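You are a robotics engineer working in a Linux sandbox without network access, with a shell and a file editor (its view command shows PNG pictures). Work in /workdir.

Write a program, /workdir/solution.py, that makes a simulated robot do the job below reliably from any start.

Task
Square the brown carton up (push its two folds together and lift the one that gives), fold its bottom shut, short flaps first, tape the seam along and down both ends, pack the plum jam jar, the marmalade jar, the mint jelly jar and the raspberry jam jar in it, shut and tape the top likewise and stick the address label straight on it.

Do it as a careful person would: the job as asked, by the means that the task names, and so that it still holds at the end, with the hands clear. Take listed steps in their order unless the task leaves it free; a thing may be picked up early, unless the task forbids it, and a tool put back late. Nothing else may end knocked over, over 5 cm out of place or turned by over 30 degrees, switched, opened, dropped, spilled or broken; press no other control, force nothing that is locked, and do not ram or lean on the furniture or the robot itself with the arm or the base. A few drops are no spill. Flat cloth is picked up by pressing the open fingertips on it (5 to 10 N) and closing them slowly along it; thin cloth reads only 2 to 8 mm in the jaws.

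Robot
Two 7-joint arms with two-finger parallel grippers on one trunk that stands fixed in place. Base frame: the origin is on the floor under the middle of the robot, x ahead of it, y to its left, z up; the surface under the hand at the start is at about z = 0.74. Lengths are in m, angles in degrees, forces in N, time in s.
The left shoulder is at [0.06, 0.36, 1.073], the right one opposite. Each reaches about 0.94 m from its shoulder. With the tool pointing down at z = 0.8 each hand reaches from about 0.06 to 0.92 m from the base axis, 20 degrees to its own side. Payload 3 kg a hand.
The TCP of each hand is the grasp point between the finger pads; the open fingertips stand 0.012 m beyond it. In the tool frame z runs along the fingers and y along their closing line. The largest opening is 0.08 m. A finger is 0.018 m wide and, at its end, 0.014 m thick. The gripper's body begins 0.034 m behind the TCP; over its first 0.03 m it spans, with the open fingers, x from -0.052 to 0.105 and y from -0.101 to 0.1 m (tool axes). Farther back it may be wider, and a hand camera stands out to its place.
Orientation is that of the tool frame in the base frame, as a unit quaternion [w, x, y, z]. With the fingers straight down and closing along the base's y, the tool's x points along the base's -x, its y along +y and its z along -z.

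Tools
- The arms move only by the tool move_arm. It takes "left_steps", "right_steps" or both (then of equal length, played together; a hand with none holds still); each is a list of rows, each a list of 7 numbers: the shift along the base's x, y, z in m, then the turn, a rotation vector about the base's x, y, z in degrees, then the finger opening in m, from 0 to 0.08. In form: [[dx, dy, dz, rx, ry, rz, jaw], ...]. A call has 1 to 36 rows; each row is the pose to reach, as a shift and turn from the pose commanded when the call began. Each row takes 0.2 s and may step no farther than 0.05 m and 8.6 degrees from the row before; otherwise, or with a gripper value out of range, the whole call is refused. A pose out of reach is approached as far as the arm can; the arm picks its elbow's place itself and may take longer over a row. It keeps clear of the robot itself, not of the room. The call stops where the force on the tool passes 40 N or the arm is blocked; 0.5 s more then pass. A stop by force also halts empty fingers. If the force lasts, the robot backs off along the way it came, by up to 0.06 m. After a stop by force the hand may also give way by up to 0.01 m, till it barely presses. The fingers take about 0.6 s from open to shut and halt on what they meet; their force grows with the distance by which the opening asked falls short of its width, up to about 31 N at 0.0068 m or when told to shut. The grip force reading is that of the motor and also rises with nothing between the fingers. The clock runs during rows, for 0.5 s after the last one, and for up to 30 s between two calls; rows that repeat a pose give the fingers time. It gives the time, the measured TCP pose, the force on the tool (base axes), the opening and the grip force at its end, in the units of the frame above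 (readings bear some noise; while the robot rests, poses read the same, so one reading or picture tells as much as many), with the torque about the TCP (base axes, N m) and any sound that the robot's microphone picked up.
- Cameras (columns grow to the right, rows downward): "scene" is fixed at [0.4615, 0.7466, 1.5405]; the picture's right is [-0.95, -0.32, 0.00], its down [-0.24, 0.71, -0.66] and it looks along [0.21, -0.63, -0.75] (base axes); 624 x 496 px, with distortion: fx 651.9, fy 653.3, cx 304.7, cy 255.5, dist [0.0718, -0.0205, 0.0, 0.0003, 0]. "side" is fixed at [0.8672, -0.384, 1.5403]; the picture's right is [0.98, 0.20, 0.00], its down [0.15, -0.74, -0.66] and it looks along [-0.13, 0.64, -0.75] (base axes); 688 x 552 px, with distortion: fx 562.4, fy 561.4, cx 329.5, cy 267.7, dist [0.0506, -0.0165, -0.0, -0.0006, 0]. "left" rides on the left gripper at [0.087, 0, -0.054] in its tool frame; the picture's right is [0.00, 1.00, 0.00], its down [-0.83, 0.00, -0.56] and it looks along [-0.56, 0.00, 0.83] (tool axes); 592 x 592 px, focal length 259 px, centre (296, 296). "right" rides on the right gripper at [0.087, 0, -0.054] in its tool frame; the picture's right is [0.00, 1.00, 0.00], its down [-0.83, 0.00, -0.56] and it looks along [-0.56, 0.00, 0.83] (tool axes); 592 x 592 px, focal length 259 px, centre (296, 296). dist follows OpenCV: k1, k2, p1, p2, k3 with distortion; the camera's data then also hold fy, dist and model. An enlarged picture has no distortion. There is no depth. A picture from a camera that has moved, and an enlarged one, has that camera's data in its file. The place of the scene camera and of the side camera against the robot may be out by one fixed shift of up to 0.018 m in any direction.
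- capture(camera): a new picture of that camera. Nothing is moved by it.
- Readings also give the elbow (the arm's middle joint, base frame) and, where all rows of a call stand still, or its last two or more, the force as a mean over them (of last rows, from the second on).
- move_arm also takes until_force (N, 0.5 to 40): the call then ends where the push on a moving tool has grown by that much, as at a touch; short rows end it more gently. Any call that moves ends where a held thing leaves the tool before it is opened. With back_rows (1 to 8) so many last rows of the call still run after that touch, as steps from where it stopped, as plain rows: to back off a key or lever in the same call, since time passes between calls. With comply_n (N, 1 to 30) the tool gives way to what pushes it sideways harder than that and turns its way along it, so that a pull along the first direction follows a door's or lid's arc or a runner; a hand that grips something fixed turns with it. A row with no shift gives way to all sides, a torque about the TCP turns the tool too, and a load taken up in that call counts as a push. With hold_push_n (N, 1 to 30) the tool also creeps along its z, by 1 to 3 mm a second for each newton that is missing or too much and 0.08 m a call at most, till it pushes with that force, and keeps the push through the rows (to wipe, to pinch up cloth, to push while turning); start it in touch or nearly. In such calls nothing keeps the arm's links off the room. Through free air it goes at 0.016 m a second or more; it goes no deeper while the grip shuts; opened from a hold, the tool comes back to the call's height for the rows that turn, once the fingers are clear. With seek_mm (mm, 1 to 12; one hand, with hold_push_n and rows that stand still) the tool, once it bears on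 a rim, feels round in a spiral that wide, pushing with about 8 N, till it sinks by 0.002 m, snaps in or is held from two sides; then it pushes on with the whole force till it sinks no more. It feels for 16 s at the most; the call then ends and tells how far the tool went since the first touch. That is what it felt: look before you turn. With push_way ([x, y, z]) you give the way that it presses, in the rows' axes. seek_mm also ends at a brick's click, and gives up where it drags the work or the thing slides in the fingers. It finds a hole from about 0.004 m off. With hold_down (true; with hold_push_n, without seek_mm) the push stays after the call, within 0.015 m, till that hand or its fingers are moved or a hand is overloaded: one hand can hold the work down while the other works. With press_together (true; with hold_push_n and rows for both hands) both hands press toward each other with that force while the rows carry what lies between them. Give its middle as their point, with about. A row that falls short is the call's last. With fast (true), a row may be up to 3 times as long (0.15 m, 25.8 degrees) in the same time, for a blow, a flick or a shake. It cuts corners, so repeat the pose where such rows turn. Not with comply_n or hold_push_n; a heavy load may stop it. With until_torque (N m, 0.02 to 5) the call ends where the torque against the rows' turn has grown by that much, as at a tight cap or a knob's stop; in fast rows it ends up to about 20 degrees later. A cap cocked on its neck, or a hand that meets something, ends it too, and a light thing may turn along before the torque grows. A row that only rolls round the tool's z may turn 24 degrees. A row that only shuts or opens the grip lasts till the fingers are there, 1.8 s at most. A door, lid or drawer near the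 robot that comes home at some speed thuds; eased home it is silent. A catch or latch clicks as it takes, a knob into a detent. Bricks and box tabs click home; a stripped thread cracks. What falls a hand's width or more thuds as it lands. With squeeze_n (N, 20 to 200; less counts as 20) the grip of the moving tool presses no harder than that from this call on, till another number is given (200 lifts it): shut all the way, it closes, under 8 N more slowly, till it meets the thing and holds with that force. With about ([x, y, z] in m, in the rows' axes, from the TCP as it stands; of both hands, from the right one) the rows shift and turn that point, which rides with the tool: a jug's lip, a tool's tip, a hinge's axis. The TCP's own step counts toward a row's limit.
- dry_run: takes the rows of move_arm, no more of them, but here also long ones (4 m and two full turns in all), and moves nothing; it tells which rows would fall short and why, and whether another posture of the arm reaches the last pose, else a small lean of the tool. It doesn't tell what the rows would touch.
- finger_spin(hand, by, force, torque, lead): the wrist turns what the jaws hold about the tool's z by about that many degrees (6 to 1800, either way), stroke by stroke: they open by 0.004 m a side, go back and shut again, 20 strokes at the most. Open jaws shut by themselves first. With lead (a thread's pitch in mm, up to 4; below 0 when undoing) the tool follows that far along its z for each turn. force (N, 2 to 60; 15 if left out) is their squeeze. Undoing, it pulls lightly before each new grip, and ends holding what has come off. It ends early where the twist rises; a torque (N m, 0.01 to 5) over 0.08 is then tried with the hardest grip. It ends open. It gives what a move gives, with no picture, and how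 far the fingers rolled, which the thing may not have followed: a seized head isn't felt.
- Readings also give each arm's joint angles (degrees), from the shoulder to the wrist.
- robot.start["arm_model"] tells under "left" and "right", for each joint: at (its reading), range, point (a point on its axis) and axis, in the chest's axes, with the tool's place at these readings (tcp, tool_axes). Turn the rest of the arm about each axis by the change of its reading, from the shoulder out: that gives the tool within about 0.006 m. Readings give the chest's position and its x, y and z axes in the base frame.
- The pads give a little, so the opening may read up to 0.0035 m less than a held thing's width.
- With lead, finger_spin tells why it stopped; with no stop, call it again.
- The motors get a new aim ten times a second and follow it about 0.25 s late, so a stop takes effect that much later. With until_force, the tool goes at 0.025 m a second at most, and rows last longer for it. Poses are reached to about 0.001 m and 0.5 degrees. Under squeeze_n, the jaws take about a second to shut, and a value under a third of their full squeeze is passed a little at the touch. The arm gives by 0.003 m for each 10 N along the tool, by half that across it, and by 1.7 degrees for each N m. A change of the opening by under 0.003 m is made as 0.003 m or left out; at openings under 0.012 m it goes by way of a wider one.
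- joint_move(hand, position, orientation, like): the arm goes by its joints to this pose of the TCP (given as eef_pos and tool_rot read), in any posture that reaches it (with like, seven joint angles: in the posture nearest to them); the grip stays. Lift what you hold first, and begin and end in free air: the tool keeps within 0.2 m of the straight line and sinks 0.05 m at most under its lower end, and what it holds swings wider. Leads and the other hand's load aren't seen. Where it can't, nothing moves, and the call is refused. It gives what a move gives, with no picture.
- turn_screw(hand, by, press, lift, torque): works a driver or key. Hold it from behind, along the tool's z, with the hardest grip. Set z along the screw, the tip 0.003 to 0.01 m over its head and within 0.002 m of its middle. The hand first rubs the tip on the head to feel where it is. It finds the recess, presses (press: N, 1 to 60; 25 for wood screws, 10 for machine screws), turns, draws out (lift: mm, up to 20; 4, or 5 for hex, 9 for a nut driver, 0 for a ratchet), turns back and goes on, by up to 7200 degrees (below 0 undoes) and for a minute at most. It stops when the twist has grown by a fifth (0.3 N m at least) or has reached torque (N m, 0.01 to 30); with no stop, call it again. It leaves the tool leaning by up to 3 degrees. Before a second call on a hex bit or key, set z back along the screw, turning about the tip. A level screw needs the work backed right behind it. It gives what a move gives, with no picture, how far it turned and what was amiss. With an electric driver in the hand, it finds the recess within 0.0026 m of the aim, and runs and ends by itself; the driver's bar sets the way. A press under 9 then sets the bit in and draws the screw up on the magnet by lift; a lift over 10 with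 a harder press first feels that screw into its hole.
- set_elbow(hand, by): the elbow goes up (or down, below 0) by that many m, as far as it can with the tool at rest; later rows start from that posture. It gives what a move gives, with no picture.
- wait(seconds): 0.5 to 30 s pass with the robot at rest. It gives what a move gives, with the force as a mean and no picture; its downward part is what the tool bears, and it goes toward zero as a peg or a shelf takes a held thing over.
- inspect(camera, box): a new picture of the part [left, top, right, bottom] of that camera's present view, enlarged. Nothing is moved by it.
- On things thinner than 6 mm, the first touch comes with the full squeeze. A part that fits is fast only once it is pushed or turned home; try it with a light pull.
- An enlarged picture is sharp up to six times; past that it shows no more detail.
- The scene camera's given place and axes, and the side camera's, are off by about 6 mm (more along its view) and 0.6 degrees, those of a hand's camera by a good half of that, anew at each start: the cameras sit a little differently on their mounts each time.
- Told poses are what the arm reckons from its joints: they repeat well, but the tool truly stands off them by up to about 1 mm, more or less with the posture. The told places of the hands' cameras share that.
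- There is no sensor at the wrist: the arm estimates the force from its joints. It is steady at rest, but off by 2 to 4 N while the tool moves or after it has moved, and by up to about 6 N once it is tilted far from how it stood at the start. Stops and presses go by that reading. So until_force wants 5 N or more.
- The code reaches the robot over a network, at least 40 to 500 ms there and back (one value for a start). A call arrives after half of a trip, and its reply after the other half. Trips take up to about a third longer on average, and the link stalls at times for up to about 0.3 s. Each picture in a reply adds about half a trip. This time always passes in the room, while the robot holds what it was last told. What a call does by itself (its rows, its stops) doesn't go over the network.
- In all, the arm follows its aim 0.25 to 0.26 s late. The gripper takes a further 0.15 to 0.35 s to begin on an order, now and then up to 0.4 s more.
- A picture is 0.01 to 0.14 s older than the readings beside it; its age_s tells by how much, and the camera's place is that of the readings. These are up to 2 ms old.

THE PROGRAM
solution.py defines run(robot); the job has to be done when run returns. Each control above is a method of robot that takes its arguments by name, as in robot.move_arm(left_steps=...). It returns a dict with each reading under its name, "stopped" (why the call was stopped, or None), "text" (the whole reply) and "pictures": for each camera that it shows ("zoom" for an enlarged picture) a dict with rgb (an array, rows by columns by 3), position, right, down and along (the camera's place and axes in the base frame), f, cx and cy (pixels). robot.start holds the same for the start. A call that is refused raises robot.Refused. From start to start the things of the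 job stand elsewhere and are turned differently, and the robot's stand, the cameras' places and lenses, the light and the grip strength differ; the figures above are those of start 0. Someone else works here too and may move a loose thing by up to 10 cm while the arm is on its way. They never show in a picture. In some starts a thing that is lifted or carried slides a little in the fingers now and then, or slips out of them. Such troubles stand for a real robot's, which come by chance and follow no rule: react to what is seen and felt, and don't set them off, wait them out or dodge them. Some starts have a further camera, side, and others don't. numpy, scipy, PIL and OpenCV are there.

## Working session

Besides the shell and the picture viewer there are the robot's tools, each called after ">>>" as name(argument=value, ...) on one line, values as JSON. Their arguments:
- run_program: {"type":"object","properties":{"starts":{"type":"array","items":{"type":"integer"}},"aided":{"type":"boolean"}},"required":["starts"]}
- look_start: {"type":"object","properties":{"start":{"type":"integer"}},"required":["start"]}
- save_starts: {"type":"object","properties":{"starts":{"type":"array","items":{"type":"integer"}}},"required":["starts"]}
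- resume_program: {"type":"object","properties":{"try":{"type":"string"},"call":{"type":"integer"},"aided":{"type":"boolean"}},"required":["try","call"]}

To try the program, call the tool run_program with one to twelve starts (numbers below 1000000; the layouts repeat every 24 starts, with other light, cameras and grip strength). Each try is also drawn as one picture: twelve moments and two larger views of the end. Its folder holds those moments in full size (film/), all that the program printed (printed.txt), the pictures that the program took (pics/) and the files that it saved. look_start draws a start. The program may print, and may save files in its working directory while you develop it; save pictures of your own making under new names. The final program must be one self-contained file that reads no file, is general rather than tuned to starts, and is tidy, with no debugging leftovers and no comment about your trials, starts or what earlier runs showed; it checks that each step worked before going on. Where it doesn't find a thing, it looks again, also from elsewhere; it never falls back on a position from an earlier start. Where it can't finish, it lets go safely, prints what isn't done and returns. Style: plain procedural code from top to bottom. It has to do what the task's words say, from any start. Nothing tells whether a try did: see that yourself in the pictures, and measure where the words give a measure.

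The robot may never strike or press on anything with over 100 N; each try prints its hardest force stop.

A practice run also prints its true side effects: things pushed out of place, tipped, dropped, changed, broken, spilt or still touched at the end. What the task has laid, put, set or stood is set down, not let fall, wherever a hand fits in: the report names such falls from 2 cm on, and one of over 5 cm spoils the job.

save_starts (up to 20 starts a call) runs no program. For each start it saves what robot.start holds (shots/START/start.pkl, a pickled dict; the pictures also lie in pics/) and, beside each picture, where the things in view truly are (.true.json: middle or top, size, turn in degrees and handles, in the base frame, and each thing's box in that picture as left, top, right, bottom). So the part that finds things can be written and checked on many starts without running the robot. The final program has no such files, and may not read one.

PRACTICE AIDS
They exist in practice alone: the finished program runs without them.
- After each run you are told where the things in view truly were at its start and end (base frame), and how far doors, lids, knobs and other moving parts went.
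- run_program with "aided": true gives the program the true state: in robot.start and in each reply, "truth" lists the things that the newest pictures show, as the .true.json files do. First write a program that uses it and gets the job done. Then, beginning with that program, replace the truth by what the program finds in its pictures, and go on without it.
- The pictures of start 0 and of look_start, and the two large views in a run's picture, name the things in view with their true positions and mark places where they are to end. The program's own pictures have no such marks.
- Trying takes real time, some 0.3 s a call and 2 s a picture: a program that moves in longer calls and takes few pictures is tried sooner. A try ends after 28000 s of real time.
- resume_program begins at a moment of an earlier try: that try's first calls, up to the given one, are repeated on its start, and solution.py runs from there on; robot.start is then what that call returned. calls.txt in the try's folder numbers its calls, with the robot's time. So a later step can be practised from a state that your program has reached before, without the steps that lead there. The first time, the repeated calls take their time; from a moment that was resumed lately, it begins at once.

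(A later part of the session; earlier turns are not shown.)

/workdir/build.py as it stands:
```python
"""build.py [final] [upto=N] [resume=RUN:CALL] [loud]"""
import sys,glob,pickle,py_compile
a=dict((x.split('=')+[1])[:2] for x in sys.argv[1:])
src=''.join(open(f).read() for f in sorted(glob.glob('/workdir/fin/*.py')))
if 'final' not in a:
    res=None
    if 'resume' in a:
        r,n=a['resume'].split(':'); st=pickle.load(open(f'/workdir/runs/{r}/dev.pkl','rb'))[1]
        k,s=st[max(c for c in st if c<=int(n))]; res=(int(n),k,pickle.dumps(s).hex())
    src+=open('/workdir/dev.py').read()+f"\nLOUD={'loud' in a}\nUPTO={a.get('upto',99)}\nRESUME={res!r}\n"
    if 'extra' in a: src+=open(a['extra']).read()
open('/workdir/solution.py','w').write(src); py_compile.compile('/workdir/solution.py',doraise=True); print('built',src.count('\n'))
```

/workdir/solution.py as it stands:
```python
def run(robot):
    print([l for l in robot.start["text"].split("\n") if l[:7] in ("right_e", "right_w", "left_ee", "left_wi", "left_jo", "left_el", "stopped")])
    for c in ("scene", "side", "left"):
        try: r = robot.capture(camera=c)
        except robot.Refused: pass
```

```bash
cd /workdir && python3 build.py final && diff solution.py v/final_114.py && echo same && wc -l solution.py && ls runs/115_start1213/pics
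```

```text
built 1821
same
1821 solution.py
292_scene.json
292_scene.png
293_side.json
293_side.png
294_left.json
294_left.png
```

```bash
cd /workdir && cat fin/e_steps.py | sed -n 1,420p
```

```text
# ---------------------------------------------------------------- squaring the carton up

def obstacles():
    """The loose things round the carton, as discs: x, y, radius."""
    discs = [(*S.places[name], JAR_RADIUS) for name in JARS if name in S.places]
    x, y, turn = S.places["label"]
    discs.append((x + 0.03 * cos(turn), y + 0.03 * sin(turn), 0.085))
    x, y, turn = S.places["tape gun"]
    discs.append((x, y, ROLL_RADIUS))
    for along in np.linspace(*HANDLE_ENDS, 5):
        discs.append((*(vec(x, y, 0) + rot_z(turn) @ vec(along, GUN_GRIP[1], 0))[:2], 0.02))
    return np.array(discs)


def free_band():
    """From where to where, right to left, the front of the table is free."""
    x, y, radius = obstacles().T
    half = np.sqrt(np.maximum(radius ** 2 - np.maximum(x - S.edge - 0.2, 0) ** 2, 0))
    left = y > 0.05
    return (np.max((y + half)[~left & (half > 0)], initial=-0.4), np.min((y - half)[left & (half > 0)], initial=0.4))


def slide_path(start, goal):
    """The way for the flat carton that keeps it farthest from the other things."""
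    discs = obstacles()

    def clearance(place):
        local = (discs[:, :2] - place[:2]) @ rot_z(place[2])[:2, :2] + (0, SHORT / 2)
        outside = np.maximum(np.abs(local) - (WALL / 2 + FLAP, (LONG + SHORT) / 2), 0)
        return np.min(np.linalg.norm(outside, axis=1) - discs[:, 2])

    shares = [vec(x, y, turn) for x in (0.5, 0) for y in (0.5, 1, 0) for turn in (0.5, 1, 0)]
    paths = [np.vstack([np.linspace(start, via, 7)[1:], np.linspace(via, goal, 7)[1:]])
             for via in (start + share * (goal - start) for share in shares)]
    return max(paths, key=lambda path: min(0.02, *map(clearance, path[1:])))


def slide_carton():
    """Drag the lying carton square to the table's edge, with its bottom flaps sticking out over it."""
    def on_carton(place, height):
        frame = rot_z(place[2])
        return by_tip(vec(*place[:2], S.table + height) + frame @ vec(-0.01, -0.06, 0), frame @ endways(-1, 12), 0.08, 1)

    right, left = free_band()
    goal = vec(S.edge + 0.068, min(max(left - 0.24, right + 0.275), left - 0.17, 0.07), 0)
    for _ in range(6):
        find_carton()
        start = S.carton[:3]
        if np.all(np.abs(start - goal) < (0.009, 0.01, 4)):
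            return
        top = 0.012 + SHORT * sin(S.carton[3])
        move(on_carton(start, top + 0.12), (vec(S.edge, -0.33, S.table + 0.36),), exact=False)
        move(on_carton(start, top + 0.01))
        move(on_carton(start, -0.005), step=0.01, until_force=14)
        height = position("left")[2] - on_carton(start, 0)[0][2] - 0.004
        path = slide_path(start, goal + np.clip(goal - start, -0.005, 0.005) * (1, 1, 0))
        move([on_carton(place, height) for place in (start, *path)], step=0.012, turn=4, hold=1)
        S.carton[:4] = (*goal, FLAT_ANGLE)
    raise Failed("the carton cannot be slid to the table's edge")


def feel_table():
    """Find the table's height by touching it beside the carton."""
    x, y = S.carton[:2]
    spot = vec(x - 0.02, y - LONG / 2 - SHORT - 0.02, S.table)
    move(right=[by_tip(spot + height * Z, sideways(-1, 0), 0.04) for height in (0.15, 0.02)])
    move(right=by_tip(spot - 0.02 * Z, sideways(-1, 0), 0.04), step=0.0015, until_force=6)
    if not S.reading["stopped"]:
        raise Failed("the table was not felt")
    S.table = position("right")[2] - 0.012


def open_folds():
    """Push the two folds together, lift the right one along its arc and hold it till the creases have given."""
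    x, y, turn, start = S.carton[:4]
    frame = rot_z(turn)

    def at_fold(side, angle, push, shift=0.0):
        origin = vec(x, y + shift, S.table)
        if side > 0:
            lean = np.interp(angle, (40, 55, 75), (-6, 10, 27))
            tip = vec(0, LONG / 2 - push, 0.001 + 0.018 * max(sin(lean), 0))
            return by_tip(origin + frame @ tip, frame @ sideways(1, lean), 0.04, -1)
        tip = vec(0, -LONG / 2 - SHORT * cos(angle) + push, SHORT * sin(angle) + 0.004)
        return by_tip(origin + frame @ tip, frame @ sideways(-1, 0), 0.04, -1)

    def arc(angles, shift=0.0):
        pushes = np.interp(angles, (6, 12, 20, 30, 60, 75), (0.015, 0.010, 0.005, 0.003, 0.002, 0.0005))
        return lambda side: [at_fold(side, angle, push, shift) for angle, push in zip(angles, pushes)]

    start = start if start > 8 else 2
    shift = min(0, free_band()[1] - 0.168 - (y + LONG / 2))
    move_both(lambda side: [above(at_fold(side, start, -0.011), height) for height in (0.15, 0.02)])
    move_both(lambda side: at_fold(side, start, -0.011), step=0.007)
    move_both(arc([start]), step=0.003, hold=3)
    move_both(arc(np.linspace(start, 32, 18)[1:]), step=0.004, hold=2)
    if abs(S.reading["left_force"][1]) > 13:    # still stiff: the flat carton has tipped up as a whole
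        move_both(arc(np.linspace(32, start, 10)), step=0.008)
        move_both(lambda side: at_fold(side, start, -0.011), step=0.007)
        raise Failed("the folds did not give")
    move_both(arc([32], shift), step=0.012)
    move_both(arc(np.arange(34, 77, 2), shift), step=0.005, turn=3)
    wait(8)
    move_both(arc(np.arange(74, 37, -4), shift), step=0.01, turn=4)
    move_both(arc([38]), step=0.012)
    move_both(lambda side: [at_fold(side, 32, -0.004), at_fold(side, 25, -0.015)], step=0.008)
    S.carton[3] = 30


def stand_bottom_up():
    """Pinch the right bottom flap, bend the walls past square till they keep it, and stand the carton on its top flaps."""
    x, y, turn, start = S.carton[:4]
    origin, frame = vec(x, y, S.table), rot_z(turn)

    def pinch(angle, back=0.0, jaws=0.0):
        along, normal = vec(0, -cos(angle), sin(angle)), vec(0, sin(angle), cos(angle))
        point = vec(-0.094 - back, -LONG / 2, CARD) + 0.065 * along - CARD / 2 * normal
        return origin + frame @ point, frame @ tool_axes(X, along), jaws

    park("left")
    ready = pinch(start, 0.07, 0.022)
    move(right=(vec(S.edge - 0.06, y - 0.25, S.table + 0.26),))
    swing("right", above(ready, 0.17), (72, 48, -25, 138, -127, 77, 79))
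    move(right=ready)
    move(right=pinch(start, 0, 0.022), step=0.02)
    set_jaws("right", 0)
    if opening("right") < 0.001:
        move(right=[pinch(start, 0, 0.022), ready, above(ready, 0.17)])
        raise Failed("the bottom flap was missed")
    move(right=[pinch(angle) for angle in np.linspace(start, 134, 22)[1:]])
    wait(16)
    move(right=[pinch(angle) for angle in np.linspace(134, 90, 10)[1:]], hold=1)

    held, axes, _ = pinch(90)
    pivot = origin + frame @ vec(WALL / 2 + FLAP, 0, 0)
    goal = S.work_spot - (0.004, 0, 5)
    pivot_goal = vec(*goal[:2], S.table) + rot_z(goal[2]) @ vec(0, (SHORT + CARD) / 2, 0)

    def tipped(angle, overshoot):
        share = np.clip((angle - 10) / 70, 0, 1)
        motion = rot_z(turn + share * (goal[2] - 90 - overshoot - turn)) @ rot_y(angle) @ frame.T
        return pivot + share * (pivot_goal - pivot) + motion @ (held - pivot) + 0.001 * Z, motion @ axes

    move(right=[tipped(angle, 12) for angle in range(3, 91, 3)], hold=1)
    move(right=tipped(90, 0), step=0.01, turn=3)
    set_jaws("right", 0.03)
    S.attitude, S.carton = "standing", vec(*goal, 88, 0, 0, 0, 0)
    find_carton()


def square_up():
    S.work_spot = vec(S.edge + 0.11, min(0.04, free_band()[1] - 0.225), -7)     # where both hands reach the carton best
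    slide_carton()
    if S.carton[3] < 18:
        open_folds()
        find_carton()
        if S.carton[3] < 18:
            raise Failed("the carton did not open")
    stand_bottom_up()


# ---------------------------------------------------------------- folding the flaps
# The standing carton's flaps are far (1) and near (-1), the short ones, and left (1) and right (-1), the long ones.

def top_frame():
    """The middle of the plane of the upper long flaps' creases, and the carton's axes: x runs along the seam."""
    foot = FLAP if S.other_end == 0 else CARD / 2 + 0.0005
    return vec(*S.carton[:2], S.table + foot + WALL), rot_z(S.carton[2])


def in_carton(point, axes, jaws, edge):
    """by_tip for a point and an orientation that are given in the carton's top frame."""
    origin, frame = top_frame()
    return by_tip(origin + frame @ point, frame @ axes, jaws, edge)


def splay_long():
    """Bend both long flaps outward till they stay out of the way."""
    def inside(side, angle):
        return in_carton(vec(0, side * (0.0685 + 0.055 * sin(angle)), 0.055 * cos(angle)), sideways(side, 20), 0.06, 1)

    start = min(-17, -S.carton[6:8].max() - 12)
    move_both(lambda side: [above(inside(side, start), 0.08), inside(side, start)])
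    move_both(lambda side: [inside(side, angle) for angle in np.linspace(start, 90, 17)[1:]])
    wait(6)
    move_both(lambda side: [inside(side, angle) for angle in np.linspace(90, 30, 8)[1:]])
    S.carton[6:8] = -48
    find_carton()
    if S.carton[6:8].max() > -30:
        raise Failed("the long flaps do not stay open")


def splay_short():
    """Bend both short flaps outward, so that the hand fits in with a jar."""
    def inside(end, angle):
        lean, radius = (35, 0.045) if end < 0 else (np.clip(angle, 0, 60) / 3, 0.056)
        axes, along = endways(end, -end * lean), vec(end * sin(angle), 0, cos(angle))
        riding = end < 0 and angle < lean     # the flap's edge, not its face, meets the leaning finger
        tip = 0.072 * along + (0.072 - radius) * axes[:, 2] if riding else radius * along
        return in_carton(vec(end * 0.0985, 0, -0.004) + tip, axes, 0.05, 1)

    def both(angles):
        move([inside(-1, angle) for angle in angles], [inside(1, angle) for angle in angles])

    ready = above(inside(-1, -9), 0.1)
    move(left=(ready[0] + vec(-0.05, 0.2, 0.06), ready[1]))
    swing("right", above(inside(1, -9), 0.12), CAMERA_FAR)
    move(left=[(ready[0] + vec(-0.05, 0.1, 0),), ready])
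    both([-9])
    both(np.linspace(-9, 93, 27)[1:])
    wait(6)
    both(np.linspace(93, 35, 8)[1:])
    move([shifted("left", 0, 0, 0.08), shifted("left", -0.04, 0.12, 0.1)], shifted("right", 0, 0, 0.1), exact=False)
    withdraw("left")
    S.carton[4:6] = -50
    find_carton()
    if S.carton[4:6].max() > -30:
        raise Failed("the short flaps do not stay open")


def drag_short(end):
    """Fold an upright short flap by pressing on its edge and leading that inward; this does not tip the empty carton."""
    def on_edge(angle):
        if angle <= 90:
            inward, up = 0.072 * sin(angle) - 0.0015 * cos(angle), 0.072 * cos(angle) + CARD * sin(angle)
        else:
            inward, up = 0.058 * sin(angle) + 0.014, 0.058 * cos(angle) + CARD
        return in_carton(vec(end * (LONG / 2 - inward), -0.015, up - 0.0065), sideways(1, 0), 0.0, 0)

    start = S.carton[4 if end > 0 else 5]
    move(above(on_edge(start), 0.09), (vec(S.edge, -0.3, S.table + 0.36),))
    move(above(on_edge(start), 0.02))
    move(on_edge(start), step=0.01, hold=1)
    move([on_edge(angle) for angle in np.linspace(start, 112, 23)[1:]], hold=1)
    wait(6)
    move([on_edge(angle) for angle in np.linspace(112, 60, 8)[1:]])


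def push_short(end):
    """Fold a splayed short flap of the packed carton by pushing it from outside."""
    hand = "right" if end > 0 else "left"

    def outside(angle, gap=0.0):
        lean = np.interp(angle, (-70, -30, 60, 102), (18, 12, 12, 14) if end > 0 else (0, 0, 12, 14))
        axes = endways(end, -lean)
        along, normal = vec(-end * sin(angle), 0, cos(angle)), vec(end * cos(angle), 0, sin(angle))
        crease = vec(end * (LONG / 2 + gap), 0, -0.004) + CARD * normal
        tip = crease + 0.057 * along if angle > lean else crease + 0.072 * along + 0.015 * axes[:, 2]
        return in_carton(tip, axes, 0.04, -1)

    start = min(S.carton[4 if end > 0 else 5] - 8, 40)
    park(*(other for other in HANDS if other != hand))
    travel({hand: above(outside(start, 0.012), 0.09)}, CAMERA_FAR if end > 0 else (-15, 0, 0, 130, 0, 55, -15))
    move_hand(hand, outside(start, 0.012))
    move_hand(hand, [outside(angle) for angle in np.linspace(start, 102, 32)])
    wait(8)
    move_hand(hand, [outside(angle) for angle in np.linspace(102, 50, 8)[1:]])


def fold_short():
    """Fold both short flaps so far in that the long ones close over them."""
    for end, index in ((1, 4), (-1, 5)):
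        if S.carton[index] < 35:
            (drag_short if S.other_end == 0 else push_short)(end)
            S.carton[index] = 62
            find_carton()
            if S.carton[index] < 35:
                raise Failed("a short flap does not stay in")


def on_long(side, angle, radius=0.05, gap=0.0):
    """The fingertips on the outside of a long flap that is folded in by an angle."""
    axes = sideways(side, 38)
    along, normal = vec(0, -side * sin(angle), cos(angle)), vec(0, side * cos(angle), sin(angle))
    crease = vec(0, side * SHORT / 2, 0) + (CARD + gap) * normal
    tip = crease + radius * along if angle > -38 else crease + 0.072 * along + (0.072 - radius) * axes[:, 2]
    return in_carton(tip + 0.018 * max(0, -axes[:, 0] @ normal) * normal, axes, 0.06, -1)


def fold_long():
    """Hold the short flaps down, fold the long flaps over them and press them till they stay well in."""
    def approach(side):
        start = min(S.carton[6 if side > 0 else 7] - 7, 45)
        ready = on_long(side, start, gap=0.012)
        return start, [(ready[0] + vec(0, side * 0.03, 0.1), *ready[1:]), ready]

    holding = in_carton(vec(0, 0.028, -0.005), sideways(1, 10), 0.08, 0)
    start, way_in = approach(-1)
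    move([above(holding, 0.12), above(holding, 0.06)], way_in[0])
    move(holding, step=0.015, hold=2)
    move(right=way_in[1])
    move(right=[on_long(-1, angle) for angle in np.arange(start + 5, 61, 5)], hold=1)
    move(shifted("left", 0, 0.03, 0.11))
    move(right=[on_long(-1, angle) for angle in range(65, 91, 5)] + [on_long(-1, 90, gap=-0.006)], hold=1)
    start, way_in = approach(1)
    move(way_in)
    move([on_long(1, angle) for angle in np.arange(start + 5, 91, 5)] + [on_long(1, 90, gap=-0.004)], hold=1)
    wait(8)
    move_both(lambda side: [on_long(side, angle) for angle in range(85, 39, -5)])
    S.carton[4:8] = 75, 75, 52, 52
    find_carton()
    if S.carton[6:8].min() < 35:
        raise Failed("the long flaps do not stay in")


def shut_flaps():
    if S.carton[4:6].min() < 35 and S.carton[6:8].max() > -30:
        splay_long()
    fold_short()
    fold_long()


# ---------------------------------------------------------------- taping

def gun_grip(place, height=0.0, jaws=0.0):
    x, y, turn = place
    return vec(x, y, S.table + height) + rot_z(turn) @ vec(*GUN_GRIP), rot_z(turn) @ rot_y(GUN_TILT) @ DOWN, jaws


def look_at_gun():
    """Look at the tape gun from close above; one that is not about where it was left counts as gone astray."""
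    for _ in range(3):
        before = S.places["tape gun"]
        travel({"right": (gun_grip(before, 0.14)[0], rot_z(before[2]) @ endways(-1, 10), 0.05)}, CAMERA_NEAR)
        place = see_gun([look("right")])
        if place is None or not within_grasp(place):
            break
        S.places["tape gun"] = place
        if np.linalg.norm(place[:2] - before[:2]) < 0.02:
            return place
    S.gun_astray = True
    raise Failed("the tape gun is not where it was")


def grip_gun():
    place = look_at_gun()
    move(right=[gun_grip(place, 0.06, 0.05), slowly(gun_grip(place, 0, 0.05), 0.015)])
    set_jaws("right", 0)
    if not 0.018 < opening("right") < 0.026:
        raise Failed("the tape gun's handle was missed")
    S.holding, S.gun_astray = "tape gun", True
    if S.gun_home is None:
        S.gun_home = place


def check_gun():
    """The handle has to fill the middle of the hand camera's picture."""
    if np.median(look("right").colours[40:120, 280:312, 0]) < 0.6:
        raise Failed("the tape gun has slid in the fingers")


def gun_low(start, end):
    """The way from one pose to another that keeps the gun's lowest point just above the table."""
    spin = turn_between(start[1], end[1])
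    way = []
    for share in np.linspace(0, 1, 2 + int(np.linalg.norm(spin) / 7.8)):
        point = start[0] + share * (end[0] - start[0])
        axes = Rotation.from_rotvec(share * spin, degrees=True).as_matrix() @ start[1]
        way.append((vec(*point[:2], S.table + 0.025 + np.abs(axes @ rot_y(-GUN_TILT))[2] @ (0.195, 0.05, 0.029)), axes))
    return way


def release_gun():
    set_jaws("right", 0.05)
    S.holding, S.places["tape gun"], S.gun_astray = None, S.gun_home, False


def put_gun_back(way):
    """Go on from a way to where the gun was found, and lay it down."""
    home = gun_grip(S.gun_home)
    move(right=[*way, *gun_low(way[-1], home), slowly(home)], hold=1)
    release_gun()


def lay_gun_aside():
    """Lay down a gun that may hang askew in the fingers: lower it till it touches, then draw its handle back and down."""
    move(right=(position("right") + 0.025 * unit(position("right") - top_frame()[0]),), step=0.02, exact=False)
    x, y, z = position("right")
    move(right=[(vec(x, min(y, S.carton[1] - 0.2), z),), gun_grip(S.gun_home, max(z - S.table, 0.06))], step=0.02)
    move(right=gun_grip(S.gun_home), step=0.003, until_force=7)
    point, back = position("right"), rot_z(S.gun_home[2]) @ -X
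    rest = point[2] - gun_grip(S.gun_home)[0][2]
    arc = ((0.4, 0.17), (0.6, 0.45), (0.6, 1))
    move(right=[(point + rest * (away * back - down * Z),) for away, down in arc], step=0.012)
    release_gun()


def roller_at(x, z, pitch=0, yaw=0, y=0.0):
    """The gun on its side, its roller at a place over the seam."""
    origin, frame = top_frame()
    axes = frame @ rot_z(yaw) @ rot_y(pitch) @ tool_axes(Y, Z)
    lever = DOWN @ (vec(*ROLLER) - GUN_GRIP + S.gun_slide * X)
    return origin + frame @ vec(x, y, z) - axes @ lever, axes @ rot_y(GUN_TILT), 0.0


def rolling(step, *path):
    return [slowly(roller_at(*point), step) for point in path]


def tape_far_end():
    """Bring the gun behind the carton, roll it up the far end and set it on the top.

    The handle twists in the fingers, so the hand has to keep moving inward for the roller to keep its pressure.
    """
    low = -0.055 if S.other_end == 0 else -0.042
    S.gun_slide = 0.0
    way = gun_low(S.aim["right"], roller_at(0.03, 0, y=-0.27))
    way += [(vec(*point[:2], way[-1][0][2]), axes) for point, axes, _ in (roller_at(0.135, 0, -10, y=y) for y in (-0.13, 0))]
    move(right=way)
    check_gun()
    S.strips += 1
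    heard = move(right=[roller_at(0.135, low, -10),
                        *rolling(0.008, (0.106, low, -10), (0.088, -0.012, -10), (0.107, 0.026))])["text"]
    check_gun()
    if "rip" not in heard:
        raise Failed("the tape did not take on the far end")
    move(right=rolling(0.007, (0.096, 0.026), (0.096, 0.012)), hold=1)
    S.gun_slide = np.clip(position("right")[2] - roller_at(0.096, 0.0165)[0][2], -0.003, 0.015)
```

```bash
cd /workdir && cat fin/e_steps.py | sed -n 420,900p
```

```text
def hold_left_flap():
    return slowly(on_long(1, 90, 0.03, -0.006), 0.006)


def tape_near_end():
    """Roll the gun on and round the corner, push it down the near end along its handle, and rock its blade onto the tape."""
    free = max(-S.carton[2], 0)     # the wrist only gets round the corner with the gun turned square to the robot
    skew = np.clip(free - 7, 0, 6)
    move(right=rolling(0.011, (-0.098, 0.0075)) + rolling(0.022, (-0.108, 0.009, -15), (-0.119, 0.011, -55, 0.8 * free),
                                                          (-0.124, 0.006, -75, free), (-0.128, -0.004, -100, skew)), hold=1)
    if not move(right=roller_at(-0.1, -0.004, -100, skew), step=0.004, until_force=5)["stopped"]:
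        raise Failed("the near end was not felt")
    wall = (position("right") - roller_at(0, -0.004, -100, skew)[0]) @ top_frame()[1][:, 0]
    move(hold_left_flap())
    move(right=rolling(0.008, (wall + 0.005, -0.004, -100, skew), (wall + 0.005, -0.049, -100, skew))
         + rolling(0.02, (wall, -0.05, -75, free), (wall + 0.006, -0.052, -55, 0.8 * free)))
    for depth, yaw in ((0.014, 4), (0.02, 4), (0.02, 8)):
        rocking = [(wall + depth, -0.052, pitch, yaw) for pitch in (-47, -43, -41, -41)]
        if "snap" in move(right=rolling(0.01, *rocking))["text"]:
            break


def lay_tape():
    """Tape the seam from the far end to the near one, while the left hand holds the flaps."""
    def straddle(height, jaws):
        return in_carton(vec(-0.055, 0, height), endways(-1, 35), jaws, 1)

    ready = straddle(0.13, 0.05)
    park("right")
    swing("left", (ready[0] + 0.03 * Y, ready[1]), (20, 10, -40, 130, 60, 30, -80))
    move(straddle(0.09, 0.05))
    move([straddle(0.045, 0.05), straddle(0.02, 0.035), straddle(-0.005, 0.03)], step=0.012, hold=2)
    grip_gun()
    tape_far_end()
    move(right=rolling(0.01, (0.088, 0.0075), (0.0, 0.0075)))
    move([shifted("left", -0.01, 0, 0.06), shifted("left", -0.01, 0.12, 0.06), on_long(1, 90, 0.03, 0.03), hold_left_flap()])
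    tape_near_end()
    put_gun_back(rolling(0.015, (-0.135, -0.054, -41)) + [roller_at(-0.135, -0.04, -41, y=-0.16)])


def tape_shows(view, spots):
    """Whether tape covers all these spots of the seam, given as (x, z), going by its colour against the card beside it."""
    origin, frame = top_frame()
    points = np.array([[(x, y, z) for y in np.linspace(-0.06, 0.06, 21)] for x, z in spots])
    colours = sample(view.colours, project(view, origin + points @ frame.T))
    orange = colours[..., 0] - colours[..., 1]
    card = np.minimum(orange[:, :3].mean(axis=1), orange[:, -3:].mean(axis=1))
    return np.all(np.median(orange[:, 8:13], axis=1) - card > 0.1)


def seam_taped(depth):
    """Look from above and from both ends whether tape runs along the seam and that far down the ends."""
    if not tape_shows(find_carton()[0], [(x, CARD) for x in np.linspace(-0.09, 0.09, 10)]):
        return False
    origin, frame = top_frame()
    park("left")
    for end, place, lean, posture in ((-1, vec(-0.13, 0, 0.08), 20, CAMERA_NEAR),
                                      (1, vec(0.14, -0.03, 0.08), -18, CAMERA_FAR)):
        travel({"right": by_tip(origin + frame @ place, frame @ endways(end, lean), 0.08)}, posture)
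        if not tape_shows(look("right"), [(end * (LONG / 2 + CARD), z) for z in np.arange(-0.01, -depth, -0.02)]):
            return False
    return True


def tidy_gun():
    """See to it that the gun lies where it was found."""
    for _ in range(3):
        off = look_at_gun() - S.gun_home
        if np.linalg.norm(off[:2]) < 0.02 and abs(off[2]) < 12:
            return
        grip_gun()
        put_gun_back([gun_grip(S.places["tape gun"], 0.025)])
    raise Failed("the tape gun does not lie in its place")


def tape_seam():
    """Lay strips till one is whole; only the first has to reach all the way down the ends."""
    if S.gun_astray:
        recover_gun()
    if np.any(np.abs(S.carton[:3] - S.work_spot + (0.005, 0, 3)) > (0.02, 0.035, 10)):
        shift_carton(S.work_spot)
    while S.strips == 0 or not seam_taped(0.06 if S.strips == 1 else 0.04):
        if S.strips == 4:
            raise Failed("the tape does not take")
        lay_tape()
        S.carton[4:8] = 90
    tidy_gun()
    S.strips, S.gun_home = 0, None


# ---------------------------------------------------------------- getting a fallen tape gun back

def find_fallen_gun():
    for rise in (0, 0.06):
        views = side_views(S.edge + 0.21, 0.02, rise) + side_views(S.edge + 0.11, -0.27, rise)
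        found = see_fallen_gun(views)
        if found:
            return found
    raise Failed("the tape gun is nowhere to be seen")


def from_shoulder(hand, place):
    return place[:2] - (SHOULDER[0], SIDE[hand] * SHOULDER[1])


def reaching(hand, *places):
    """The bearing of the farthest of some places from a shoulder, and the lean with which a downward hand gets there."""
    x, y = max((from_shoulder(hand, place) for place in places), key=np.linalg.norm)
    bearing = np.degrees(np.arctan2(y, x))
    return bearing, rot_z(bearing) @ rot_y(-np.interp(np.hypot(x, y), (0.785, 0.86, 0.895), (0, 24, 42))) @ rot_z(-bearing)


def hover(hand, pose, turn):
    """Take one hand, turned by that much against its arm, high over a pose, and the other hand out of its way."""
    park(*(other for other in HANDS if other != hand))
    point = vec(*(pose[0] - 0.15 * pose[1][:, 2])[:2], S.table + 0.3)
    travel({hand: (point, *pose[1:])}, CAMERA_NEAR[:6] + (SIDE[hand] * turn,))


def press_gun_along(hand, lie, place, way, spin=0.0):
    """Press the fingertips on a gun that lies on a side, draw it along a way and spin it at the end."""
    bearing, lean = reaching(hand, place, *way)
    turns = [wrapped(place[2] + across - bearing) for across in (90, -90)] if spin else [0]
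    turn = min(turns, key=lambda turn: abs(turn + spin / 2))
    offset = gun_axes(lie, place[2]) @ vec(-0.005, -0.012, 0)

    def on_gun(point, height, spun=0.0):
        return by_tip(vec(*point[:2], S.table + ROLL_TOP + height) + rot_z(spun) @ offset,
                      lean @ rot_z(bearing + turn + spun) @ DOWN, 0.05 if spin else 0.0)

    hover(hand, on_gun(place, 0), turn)
    move_hand(hand, [on_gun(place, 0.08), slowly(on_gun(place, 0.025), 0.015)], exact=False)
    move_hand(hand, on_gun(place, -0.015), until_force=10, exact=False)
    height = position(hand)[2] - on_gun(place, 0)[0][2] - 0.004
    move_hand(hand, [on_gun(point, height) for point in (place, *way)]
              + [on_gun(way[-1], height, spun) for spun in np.linspace(0, spin, 4)], step=0.012, turn=5, hold=1, exact=False)


def tow_gun(hand, lie, place, way):
    """Grip a gun that stands on an edge and draw it along a way; gives the hand's heading.

    It is held by the top of its roll, or by its roller if the roll is far off and the roller nearer.
    """
    frame = gun_axes(lie, place[2])
    middle = gun_pieces(lie, place)[0].mean(axis=0)
    to_roller = frame @ (vec(*ROLLER) - ROLL_MIDDLE * Z)
    far, near = (np.linalg.norm(from_shoulder(hand, point)) for point in (middle, middle + to_roller))
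    offset = to_roller if far > max(0.83, near + 0.02) else (ROLL_RADIUS - 0.012) * Z - 0.005 * frame[:, 2]
    bearing, lean = reaching(hand, *(point[:2] + offset[:2] for point in (place, *way)))
    reverse = abs(wrapped(place[2] - bearing)) > 145     # then the camera goes over the roller and has to be raised
    turn = wrapped(place[2] + 180 * reverse - bearing)
    axes = lean @ rot_z(bearing + turn) @ rot_y(15 * reverse) @ DOWN

    def on_gun(point, height, jaws):
        return vec(*point[:2], middle[2] + height) + offset, axes, jaws

    hover(hand, on_gun(place, 0, 0.08), turn)
    move_hand(hand, [on_gun(place, 0.07, 0.08), slowly(on_gun(place, 0, 0.08))], exact=False)
    set_jaws(hand, 0)
    if opening(hand) < 0.04:
        raise Failed("the fallen tape gun was missed")
    move_hand(hand, [on_gun(point, 0.001, 0) for point in way], step=0.012, hold=1, exact=False)
    return bearing + turn


def topple_gun(lie, place, goal):
    """Turn a gun that stands on an edge square to the robot, and roll it over toward its side plate."""
    heading = tow_gun("right", lie, place, [goal])
    point, axes, _ = S.aim["right"]
    side = np.sign(-gun_axes(lie, place[2] - heading)[1, 2])
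    way = [(point, rot_z(-share * heading) @ axes) for share in (0.33, 0.67, 1)]
    point = point - (side > 0) * vec(0.02, 0.09, 0)     # room for the forearm beside the carton
    pivot = vec(point[0], point[1] + side * 0.02, S.table)
    way += [(pivot + rot_x(-side * angle) @ (point - pivot), rot_x(-side * angle) @ way[2][1]) for angle in range(0, 51, 10)]
    move(right=way, step=0.012, turn=6, hold=1, exact=False)
    set_jaws("right", 0.08)
    move(right=shifted("right", 0, side * 0.05, 0.02), step=0.008, exact=False)


def somersault_gun(place):
    """Hang a gun that lies upside down by its tail, swing it past the vertical and lay it down the other way."""
    frame = rot_z(place[2])
    tail = vec(*place[:2], S.table) + gun_axes("upside down", place[2]) @ vec(-0.165, GUN_GRIP[1], -GUN_GRIP[2])

    def holding(along, height, lean, jaws=0.0):
        return tail + frame @ vec(along, 0, height), frame @ rot_y(lean) @ rot_z(180) @ DOWN, jaws

    hover("right", holding(0, 0, -20, 0.05), wrapped(place[2] + 180))
    move(right=[holding(0, 0.06, -20, 0.05), slowly(holding(0, 0, -20, 0.05), 0.015)])
    set_jaws("right", 0)
    if not 0.018 < opening("right") < 0.026:
        raise Failed("the tape gun's tail was missed")
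    up = [holding(0.28 * (1 - cos(angle)), 0.28 * sin(angle), -20) for angle in range(10, 61, 10)]
    down = [holding(0.08 + 0.28 * cos(angle), 0.28 * sin(angle), angle / 2) for angle in range(70, -1, -10)]
    move(right=[*up, holding(0.15, 0.3, -20), holding(0.15, 0.3, 40), *map(slowly, down)], step=0.02, hold=1)
    set_jaws("right", 0.05)


def within_grasp(place):
    """Whether a gun that lies flat can be taken by its handle as usual."""
    x, y, _ = gun_grip(place)[0]
    return abs(place[2]) < 50 and S.edge < x < S.edge + 0.31 and -0.5 < y < S.carton[1] - 0.2


def recover_gun():
    """Bring the gun from wherever it fell to the free part of the table, till it lies there flat and ready to be gripped."""
    lane, free = S.edge + 0.295, vec(S.edge + 0.21, -0.3)
    for _ in range(10):
        lie, place = find_fallen_gun()
        place[2] = wrapped(place[2])
        on_edge, behind = GUN_LIES[lie][1] > 0, place[0] > S.carton[0] + 0.1 and place[1] > S.carton[1] - 0.17
        if lie == "flat" and within_grasp(place):
            S.places["tape gun"], S.gun_astray = place, False
            return
        if behind and S.carton[0] > S.edge + 0.075:
            shift_carton(vec(S.edge + 0.055, *S.carton[1:3]))
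        elif np.linalg.norm(place[:2] - free) > 0.13:
            hand, way = "right", [vec(lane, -0.14), free] if behind else [free]
            if place[1] > 0.02:
                hand, way = "left", [vec(lane, -0.015)]
            (tow_gun if on_edge else press_gun_along)(hand, lie, place, way)
            set_jaws(hand, 0.08 * on_edge)
        elif on_edge:
            topple_gun(lie, place, free)
        elif lie == "flat" or abs(place[2] + 90) > 20:
            spin = wrapped((0 if lie == "flat" else -90) - place[2])
            press_gun_along("right", lie, place, [free], np.clip(1.3 * spin, -130, 130))    # the gun lags behind the hand
        else:
            somersault_gun(place)
    raise Failed("the tape gun cannot be got back")


# ---------------------------------------------------------------- moving the carton and turning it over

def beside(side, point, frame, gap):
    """The fingertips on a long wall, abreast of a point in the carton's middle plane."""
    return by_tip(point + frame @ vec(0, side * (SHORT / 2 + CARD + gap), 0),
                  frame @ rot_x(-side * 78) @ rot_z(side * 90) @ DOWN, 0.04, 1)


def swing_beside(pose_of):
    for hand, posture in zip(HANDS, ((5, 30, 0, 112, 90, 80, 0), (10, 30, 5, 120, 115, 65, -5))):
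        swing(hand, pose_of(SIDE[hand]), posture)


def shift_carton(goal):
    """Take the standing carton between both hands and slide it to a place."""
    def holding(side, place, gap, height=0.0):
        frame = rot_z(place[2])
        return beside(side, vec(*place[:2], top_frame()[0][2] - 0.012 + height) - 0.02 * frame[:, 0], frame, gap)

    start = S.carton[:3]
    swing_beside(lambda side: holding(side, start, 0.04, 0.16))
    move_both(lambda side: [holding(side, start, 0.025, 0.02), slowly(holding(side, start, 0.015)),
                            slowly(holding(side, start, -0.006), 0.007)], hold=1)
    way = np.linspace(start, goal, 5)[1:]
    move_both(lambda side: [holding(side, place, -0.006) for place in way], step=0.008, turn=3, hold=1)
    move_both(lambda side: [holding(side, goal, 0.02), holding(side, goal, 0.04, 0.16)])
    S.carton[:3] = goal
    find_carton()
    if np.linalg.norm(S.carton[:2] - goal[:2]) > 0.02:
        raise Failed("the carton did not follow the hands")


def tip_on_end():
    """Take the carton between both hands and tip it away from the robot, onto its far end."""
    middle, frame = top_frame()
    middle, goal = middle - WALL / 2 * Z, S.work_spot

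    def holding(side, centre, tip, gap):
        return beside(side, centre + frame @ rot_y(tip) @ vec(-0.035, 0, 0.016), frame @ rot_y(tip - 45), gap)

    def centre_at(tip):
        x, y = middle[:2] + (goal[:2] - middle[:2]) * tip / 90
        return vec(x, y, S.table + (LONG / 2 + CARD) * sin(tip) + (WALL / 2 + FLAP) * cos(tip) + 0.004)

    swing_beside(lambda side: holding(side, middle + 0.13 * Z, 30, 0.05))
    move_both(lambda side: holding(side, middle, 0, 0.02))
    move_both(lambda side: holding(side, middle, 0, -0.005), step=0.01, hold=2)
    move_both(lambda side: [holding(side, centre_at(tip), tip, -0.005) for tip in range(0, 91, 5)]
              + [holding(side, centre_at(90) - 0.005 * Z, 90, -0.005)], hold=1)
    move_both(lambda side: [holding(side, centre_at(90), 90, 0.02),
                            holding(side, centre_at(90) + vec(-0.03, 0, 0.15), 40, 0.04)])
    S.attitude, S.other_end, S.carton = "on end", 90, vec(*goal[:2], S.carton[2], 90, 0, 0, 0, 0)
    find_carton()


def stand_upright():
    """Pinch the right top flap and tip the carton on, onto its taped bottom."""
    middle, goal = S.carton[:2].copy(), S.work_spot - (0.01, 0, 0)

    def pinch(tip, back=0.0, jaws=0.0):
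        tipped = rot_z(S.carton[2] + (goal[2] - S.carton[2]) * tip / 90) @ rot_y(tip)
        x, y = middle + (goal[:2] - middle) * tip / 90
        centre = vec(x, y, S.table + (LONG / 2 + CARD) * cos(tip) + (WALL + CARD) / 2 * sin(tip))
        fold = S.carton[7]
        point = vec(-WALL / 2 - 0.059 * cos(fold) - back, -(SHORT + CARD) / 2 + 0.059 * sin(fold), 0)
        return centre + tipped @ point, tipped @ tool_axes(X, Z), jaws

    park("left")
    swing("right", above(pinch(0, 0.07), 0.2), (68, 36, -11, 131, -112, 79, -10))
    move(right=[above(pinch(0, 0.07, 0.03), 0.03), pinch(0, 0.04, 0.03), pinch(0, 0, 0.03)])
    set_jaws("right", 0)
    if opening("right") < 0.001:
        move(right=[pinch(0, 0, 0.03), pinch(0, 0.07, 0.03)])
        raise Failed("the top flap was missed")
    move(right=[pinch(tip) for tip in range(0, 91, 5)], hold=1)
    set_jaws("right", 0.03)
    S.attitude, S.carton[:3] = "standing", goal
    find_carton()


def turn_over():
    if S.other_end == 0:
        tip_on_end()
    if S.attitude == "on end":
        stand_upright()


# ---------------------------------------------------------------- packing

def open_top():
    if S.carton[6:8].max() > -30:
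        splay_long()
    if S.carton[4:6].max() > -30:
        splay_short()


def from_carton(points):
    """Places on the table in the carton's own axes."""
    return (points - S.carton[:2]) @ rot_z(S.carton[2])[:2, :2]


def inside_carton(place):
    return np.all(np.abs(from_carton(place)) < (LONG / 2, SHORT / 2))


def gap_to_jars(points, jars):
    return min([np.linalg.norm(point - jar) - JAR_RADIUS for point in points for jar in jars], default=1)


def grip_turn(name, wanted):
    """The hand's turn, near the wanted one, at which it keeps clear of the other jars and of the carton's open flaps."""
    others = [S.places[other] for other in JARS if other != name and other in S.places]
    body = np.vstack([rectangle(-0.03, 0.03, -0.1, 0.1), rectangle(-0.11, 0.052, -0.025, 0.025)])

    def merit(turn):
        frame = rot_z(turn)[:2, :2]
        fingers = gap_to_jars([S.places[name] + frame @ (0, y) for y in (0.042, -0.042)], others)
        corners = np.abs(from_carton(S.places[name] + body @ frame.T))
        flaps = min(np.max(corners - reach, axis=1).min() for reach in ((0.16, 0.07), (0.1, 0.13)))
        return 3 * min(fingers, 0.014) + min(fingers, 0.029) / 3 + min(flaps, 0.015) - 1e-5 * abs(turn - wanted)

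    return max(range(-100, 61, 10), key=merit)


def seek_jar(name):
    """Look for a jar from several places; if it stands nowhere, it may have fallen over."""
    all_views = []
    S.lying.pop(name, None)
    for views in overviews(["left"]):
        place = see_jar(views, name)
        if place is not None:
            return place
        all_views += views
    place = see_lying_jar(all_views, name)
    if place is None:
        raise Failed(f"the {name} is nowhere to be seen")
    S.lying[name] = place[2]
    return place[:2]


def look_at_jar(name, wanted_turn):
    """Find a jar; if it stands, end with a look from close above it, the hand turned to take it."""
    for _ in range(5):
        before, place = S.places[name], None
        if name not in S.lying:
            axes = rot_z(grip_turn(name, wanted_turn)) @ DOWN
            travel({"left": (vec(*before, S.table + JAR_HEIGHT + 0.17), axes, 0.07)}, CAMERA_NEAR)
            if not inside_carton(before):
                move((vec(*before, S.table + JAR_HEIGHT + 0.06),), hold=1)
            place = see_jar([look("left")], name)
        S.places[name] = seek_jar(name) if place is None else place
        if name in S.lying or place is not None and np.linalg.norm(place - before) < 0.015:
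            return S.places[name]
    raise Failed(f"the {name} cannot be made out")


def lid_point(place, height=0.0):
    return vec(*place, S.table + JAR_HEIGHT - 0.002 + height)


def put_jar_back():
    place = S.places[S.holding]
    height = max(position("left")[2] - lid_point(place)[2], 0.17)
    move([(lid_point(position("left")[:2], height),), (lid_point(place, height), rot_z(grip_turn(S.holding, 0)) @ DOWN),
          (lid_point(place, 0.04),)], step=0.03)
    move((lid_point(place),), step=0.002, until_force=8)
    set_jaws("left", 0.07)
    S.holding = None


def free_spot():
    """Where the next jar goes, in the carton's axes: the middle of a quarter, or as near to it as jar and fingers fit."""
    def merit(choice):
        spot, shift = choice
        jar = gap_to_jars([spot], S.packed) - JAR_RADIUS - 0.004
        fingers = gap_to_jars([spot + (0.042, 0), spot - (0.042, 0)], S.packed) - 0.01
        return 5 * min(jar, fingers, 0) - shift

    quarters = [vec(end, side) for side in (-1, 1) for end in (1, -1)]
    return max(((quarter * (0.046 + x, 0.031 + y), np.hypot(x, y)) for quarter in quarters
                for x in np.arange(-6, 2) * 0.005 for y in np.arange(-3, 3) * 0.005), key=merit)[0]


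def close_on_jar(name):
    set_jaws("left", 0)
    if abs(opening("left") - 2 * JAR_RADIUS) > 0.006:
        raise Failed(f"the {name} was missed")
    S.holding = name


def stand_jar_up(name):
    """Take a lying jar from above, and set it upright at the table's edge, where the hand can be held level."""
    place, axis = vec(*S.places[name], S.table + 0.038), rot_z(S.lying[name]) @ X
    along = 0.012 * np.sign((place - S.places["label"])[:2] @ axis[:2])     # toward the end that is clear of the feeder
    turn = wrapped(S.lying[name] + 180)     # the camera over the lid
    grip = place + along * axis, rot_z(turn) @ DOWN, 0.074
    hover("left", grip, turn)
    move(above(grip, 0.06), step=0.03, hold=1)
    move(grip, until_force=8)
    close_on_jar(name)
    move([slowly(above(grip[:1], 0.02)), above(grip[:1], 0.2)])
    level = vec(S.edge + 0.028, 0.28, S.table + JAR_HEIGHT / 2 + along), tool_axes(X, Z)
    move((level[0] + 0.24 * Z,))
    swing("left", above(level, 0.14), (80, 63, -43, 140, -135, 69, 36))
    move(above(level, 0.02), step=0.03)
    move(above(level, -0.01), step=0.002, until_force=6)
    set_jaws("left", 0.08)
    S.holding, S.places[name] = None, level[0][:2] + (0.012, 0)
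    del S.lying[name]
    move(above(level, 0.14), step=0.02)
    swing("left", (level[0] + 0.28 * Z, DOWN), CAMERA_NEAR)


def lift_jar(name):
    lid = lid_point(S.places[name])
    move([(lid + 0.03 * Z,), slowly((lid,), 0.015)], step=0.03)
    close_on_jar(name)
    move([slowly((lid + 0.02 * Z,)), (lid + 0.165 * Z,)])


def lower_jar_in(name, spot):
    """Set the held jar into the carton, leaning toward the middle to clear the short flap."""
    values, found = fit_carton([look("right")], S.carton)
    if found < 0.6:
        raise Failed("the carton does not look as it should")
    S.carton[:3] = values[:3]
    end, side = np.sign(spot)
    frame, lean = rot_z(S.carton[2]), rot_y(-end * 12)
    foot = vec(*S.carton[:2], S.table + CARTON_FLOOR) + frame @ vec(spot[0] - end * JAR_RADIUS, spot[1], 0)
    down = foot + frame @ lean @ vec(end * JAR_RADIUS, 0, JAR_HEIGHT - 0.002)
    turned = rot_z(side * 90) @ DOWN
    move([(down + 0.155 * Z, frame @ turned), (down + 0.105 * Z, frame @ lean @ turned), slowly((down + 0.08 * Z,), 0.015)])
    move((down,), step=0.01, hold=1, until_force=12)
    if position("left")[2] > down[2] + 0.012:
        raise Failed(f"the {name} does not go in")
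    move((S.aim["left"][0] + frame @ vec(end * 0.005, 0, 0), None, 0.07), hold=2)
    S.holding, S.places[name] = None, down[:2]
    move((down + 0.19 * Z,))


def pack_jar(name):
    spot = free_spot()
    move(right=(vec(S.carton[0], S.carton[1] - 0.27, S.table + 0.36), sideways(-1, 18), 0.08))
    place = look_at_jar(name, S.carton[2] + np.sign(spot[1]) * 90)
    if name in S.lying and not inside_carton(place):
        if all(other in S.lying for other in JARS if other in S.places):     # no standing jar is in the hand's way
            stand_jar_up(name)
        return
```

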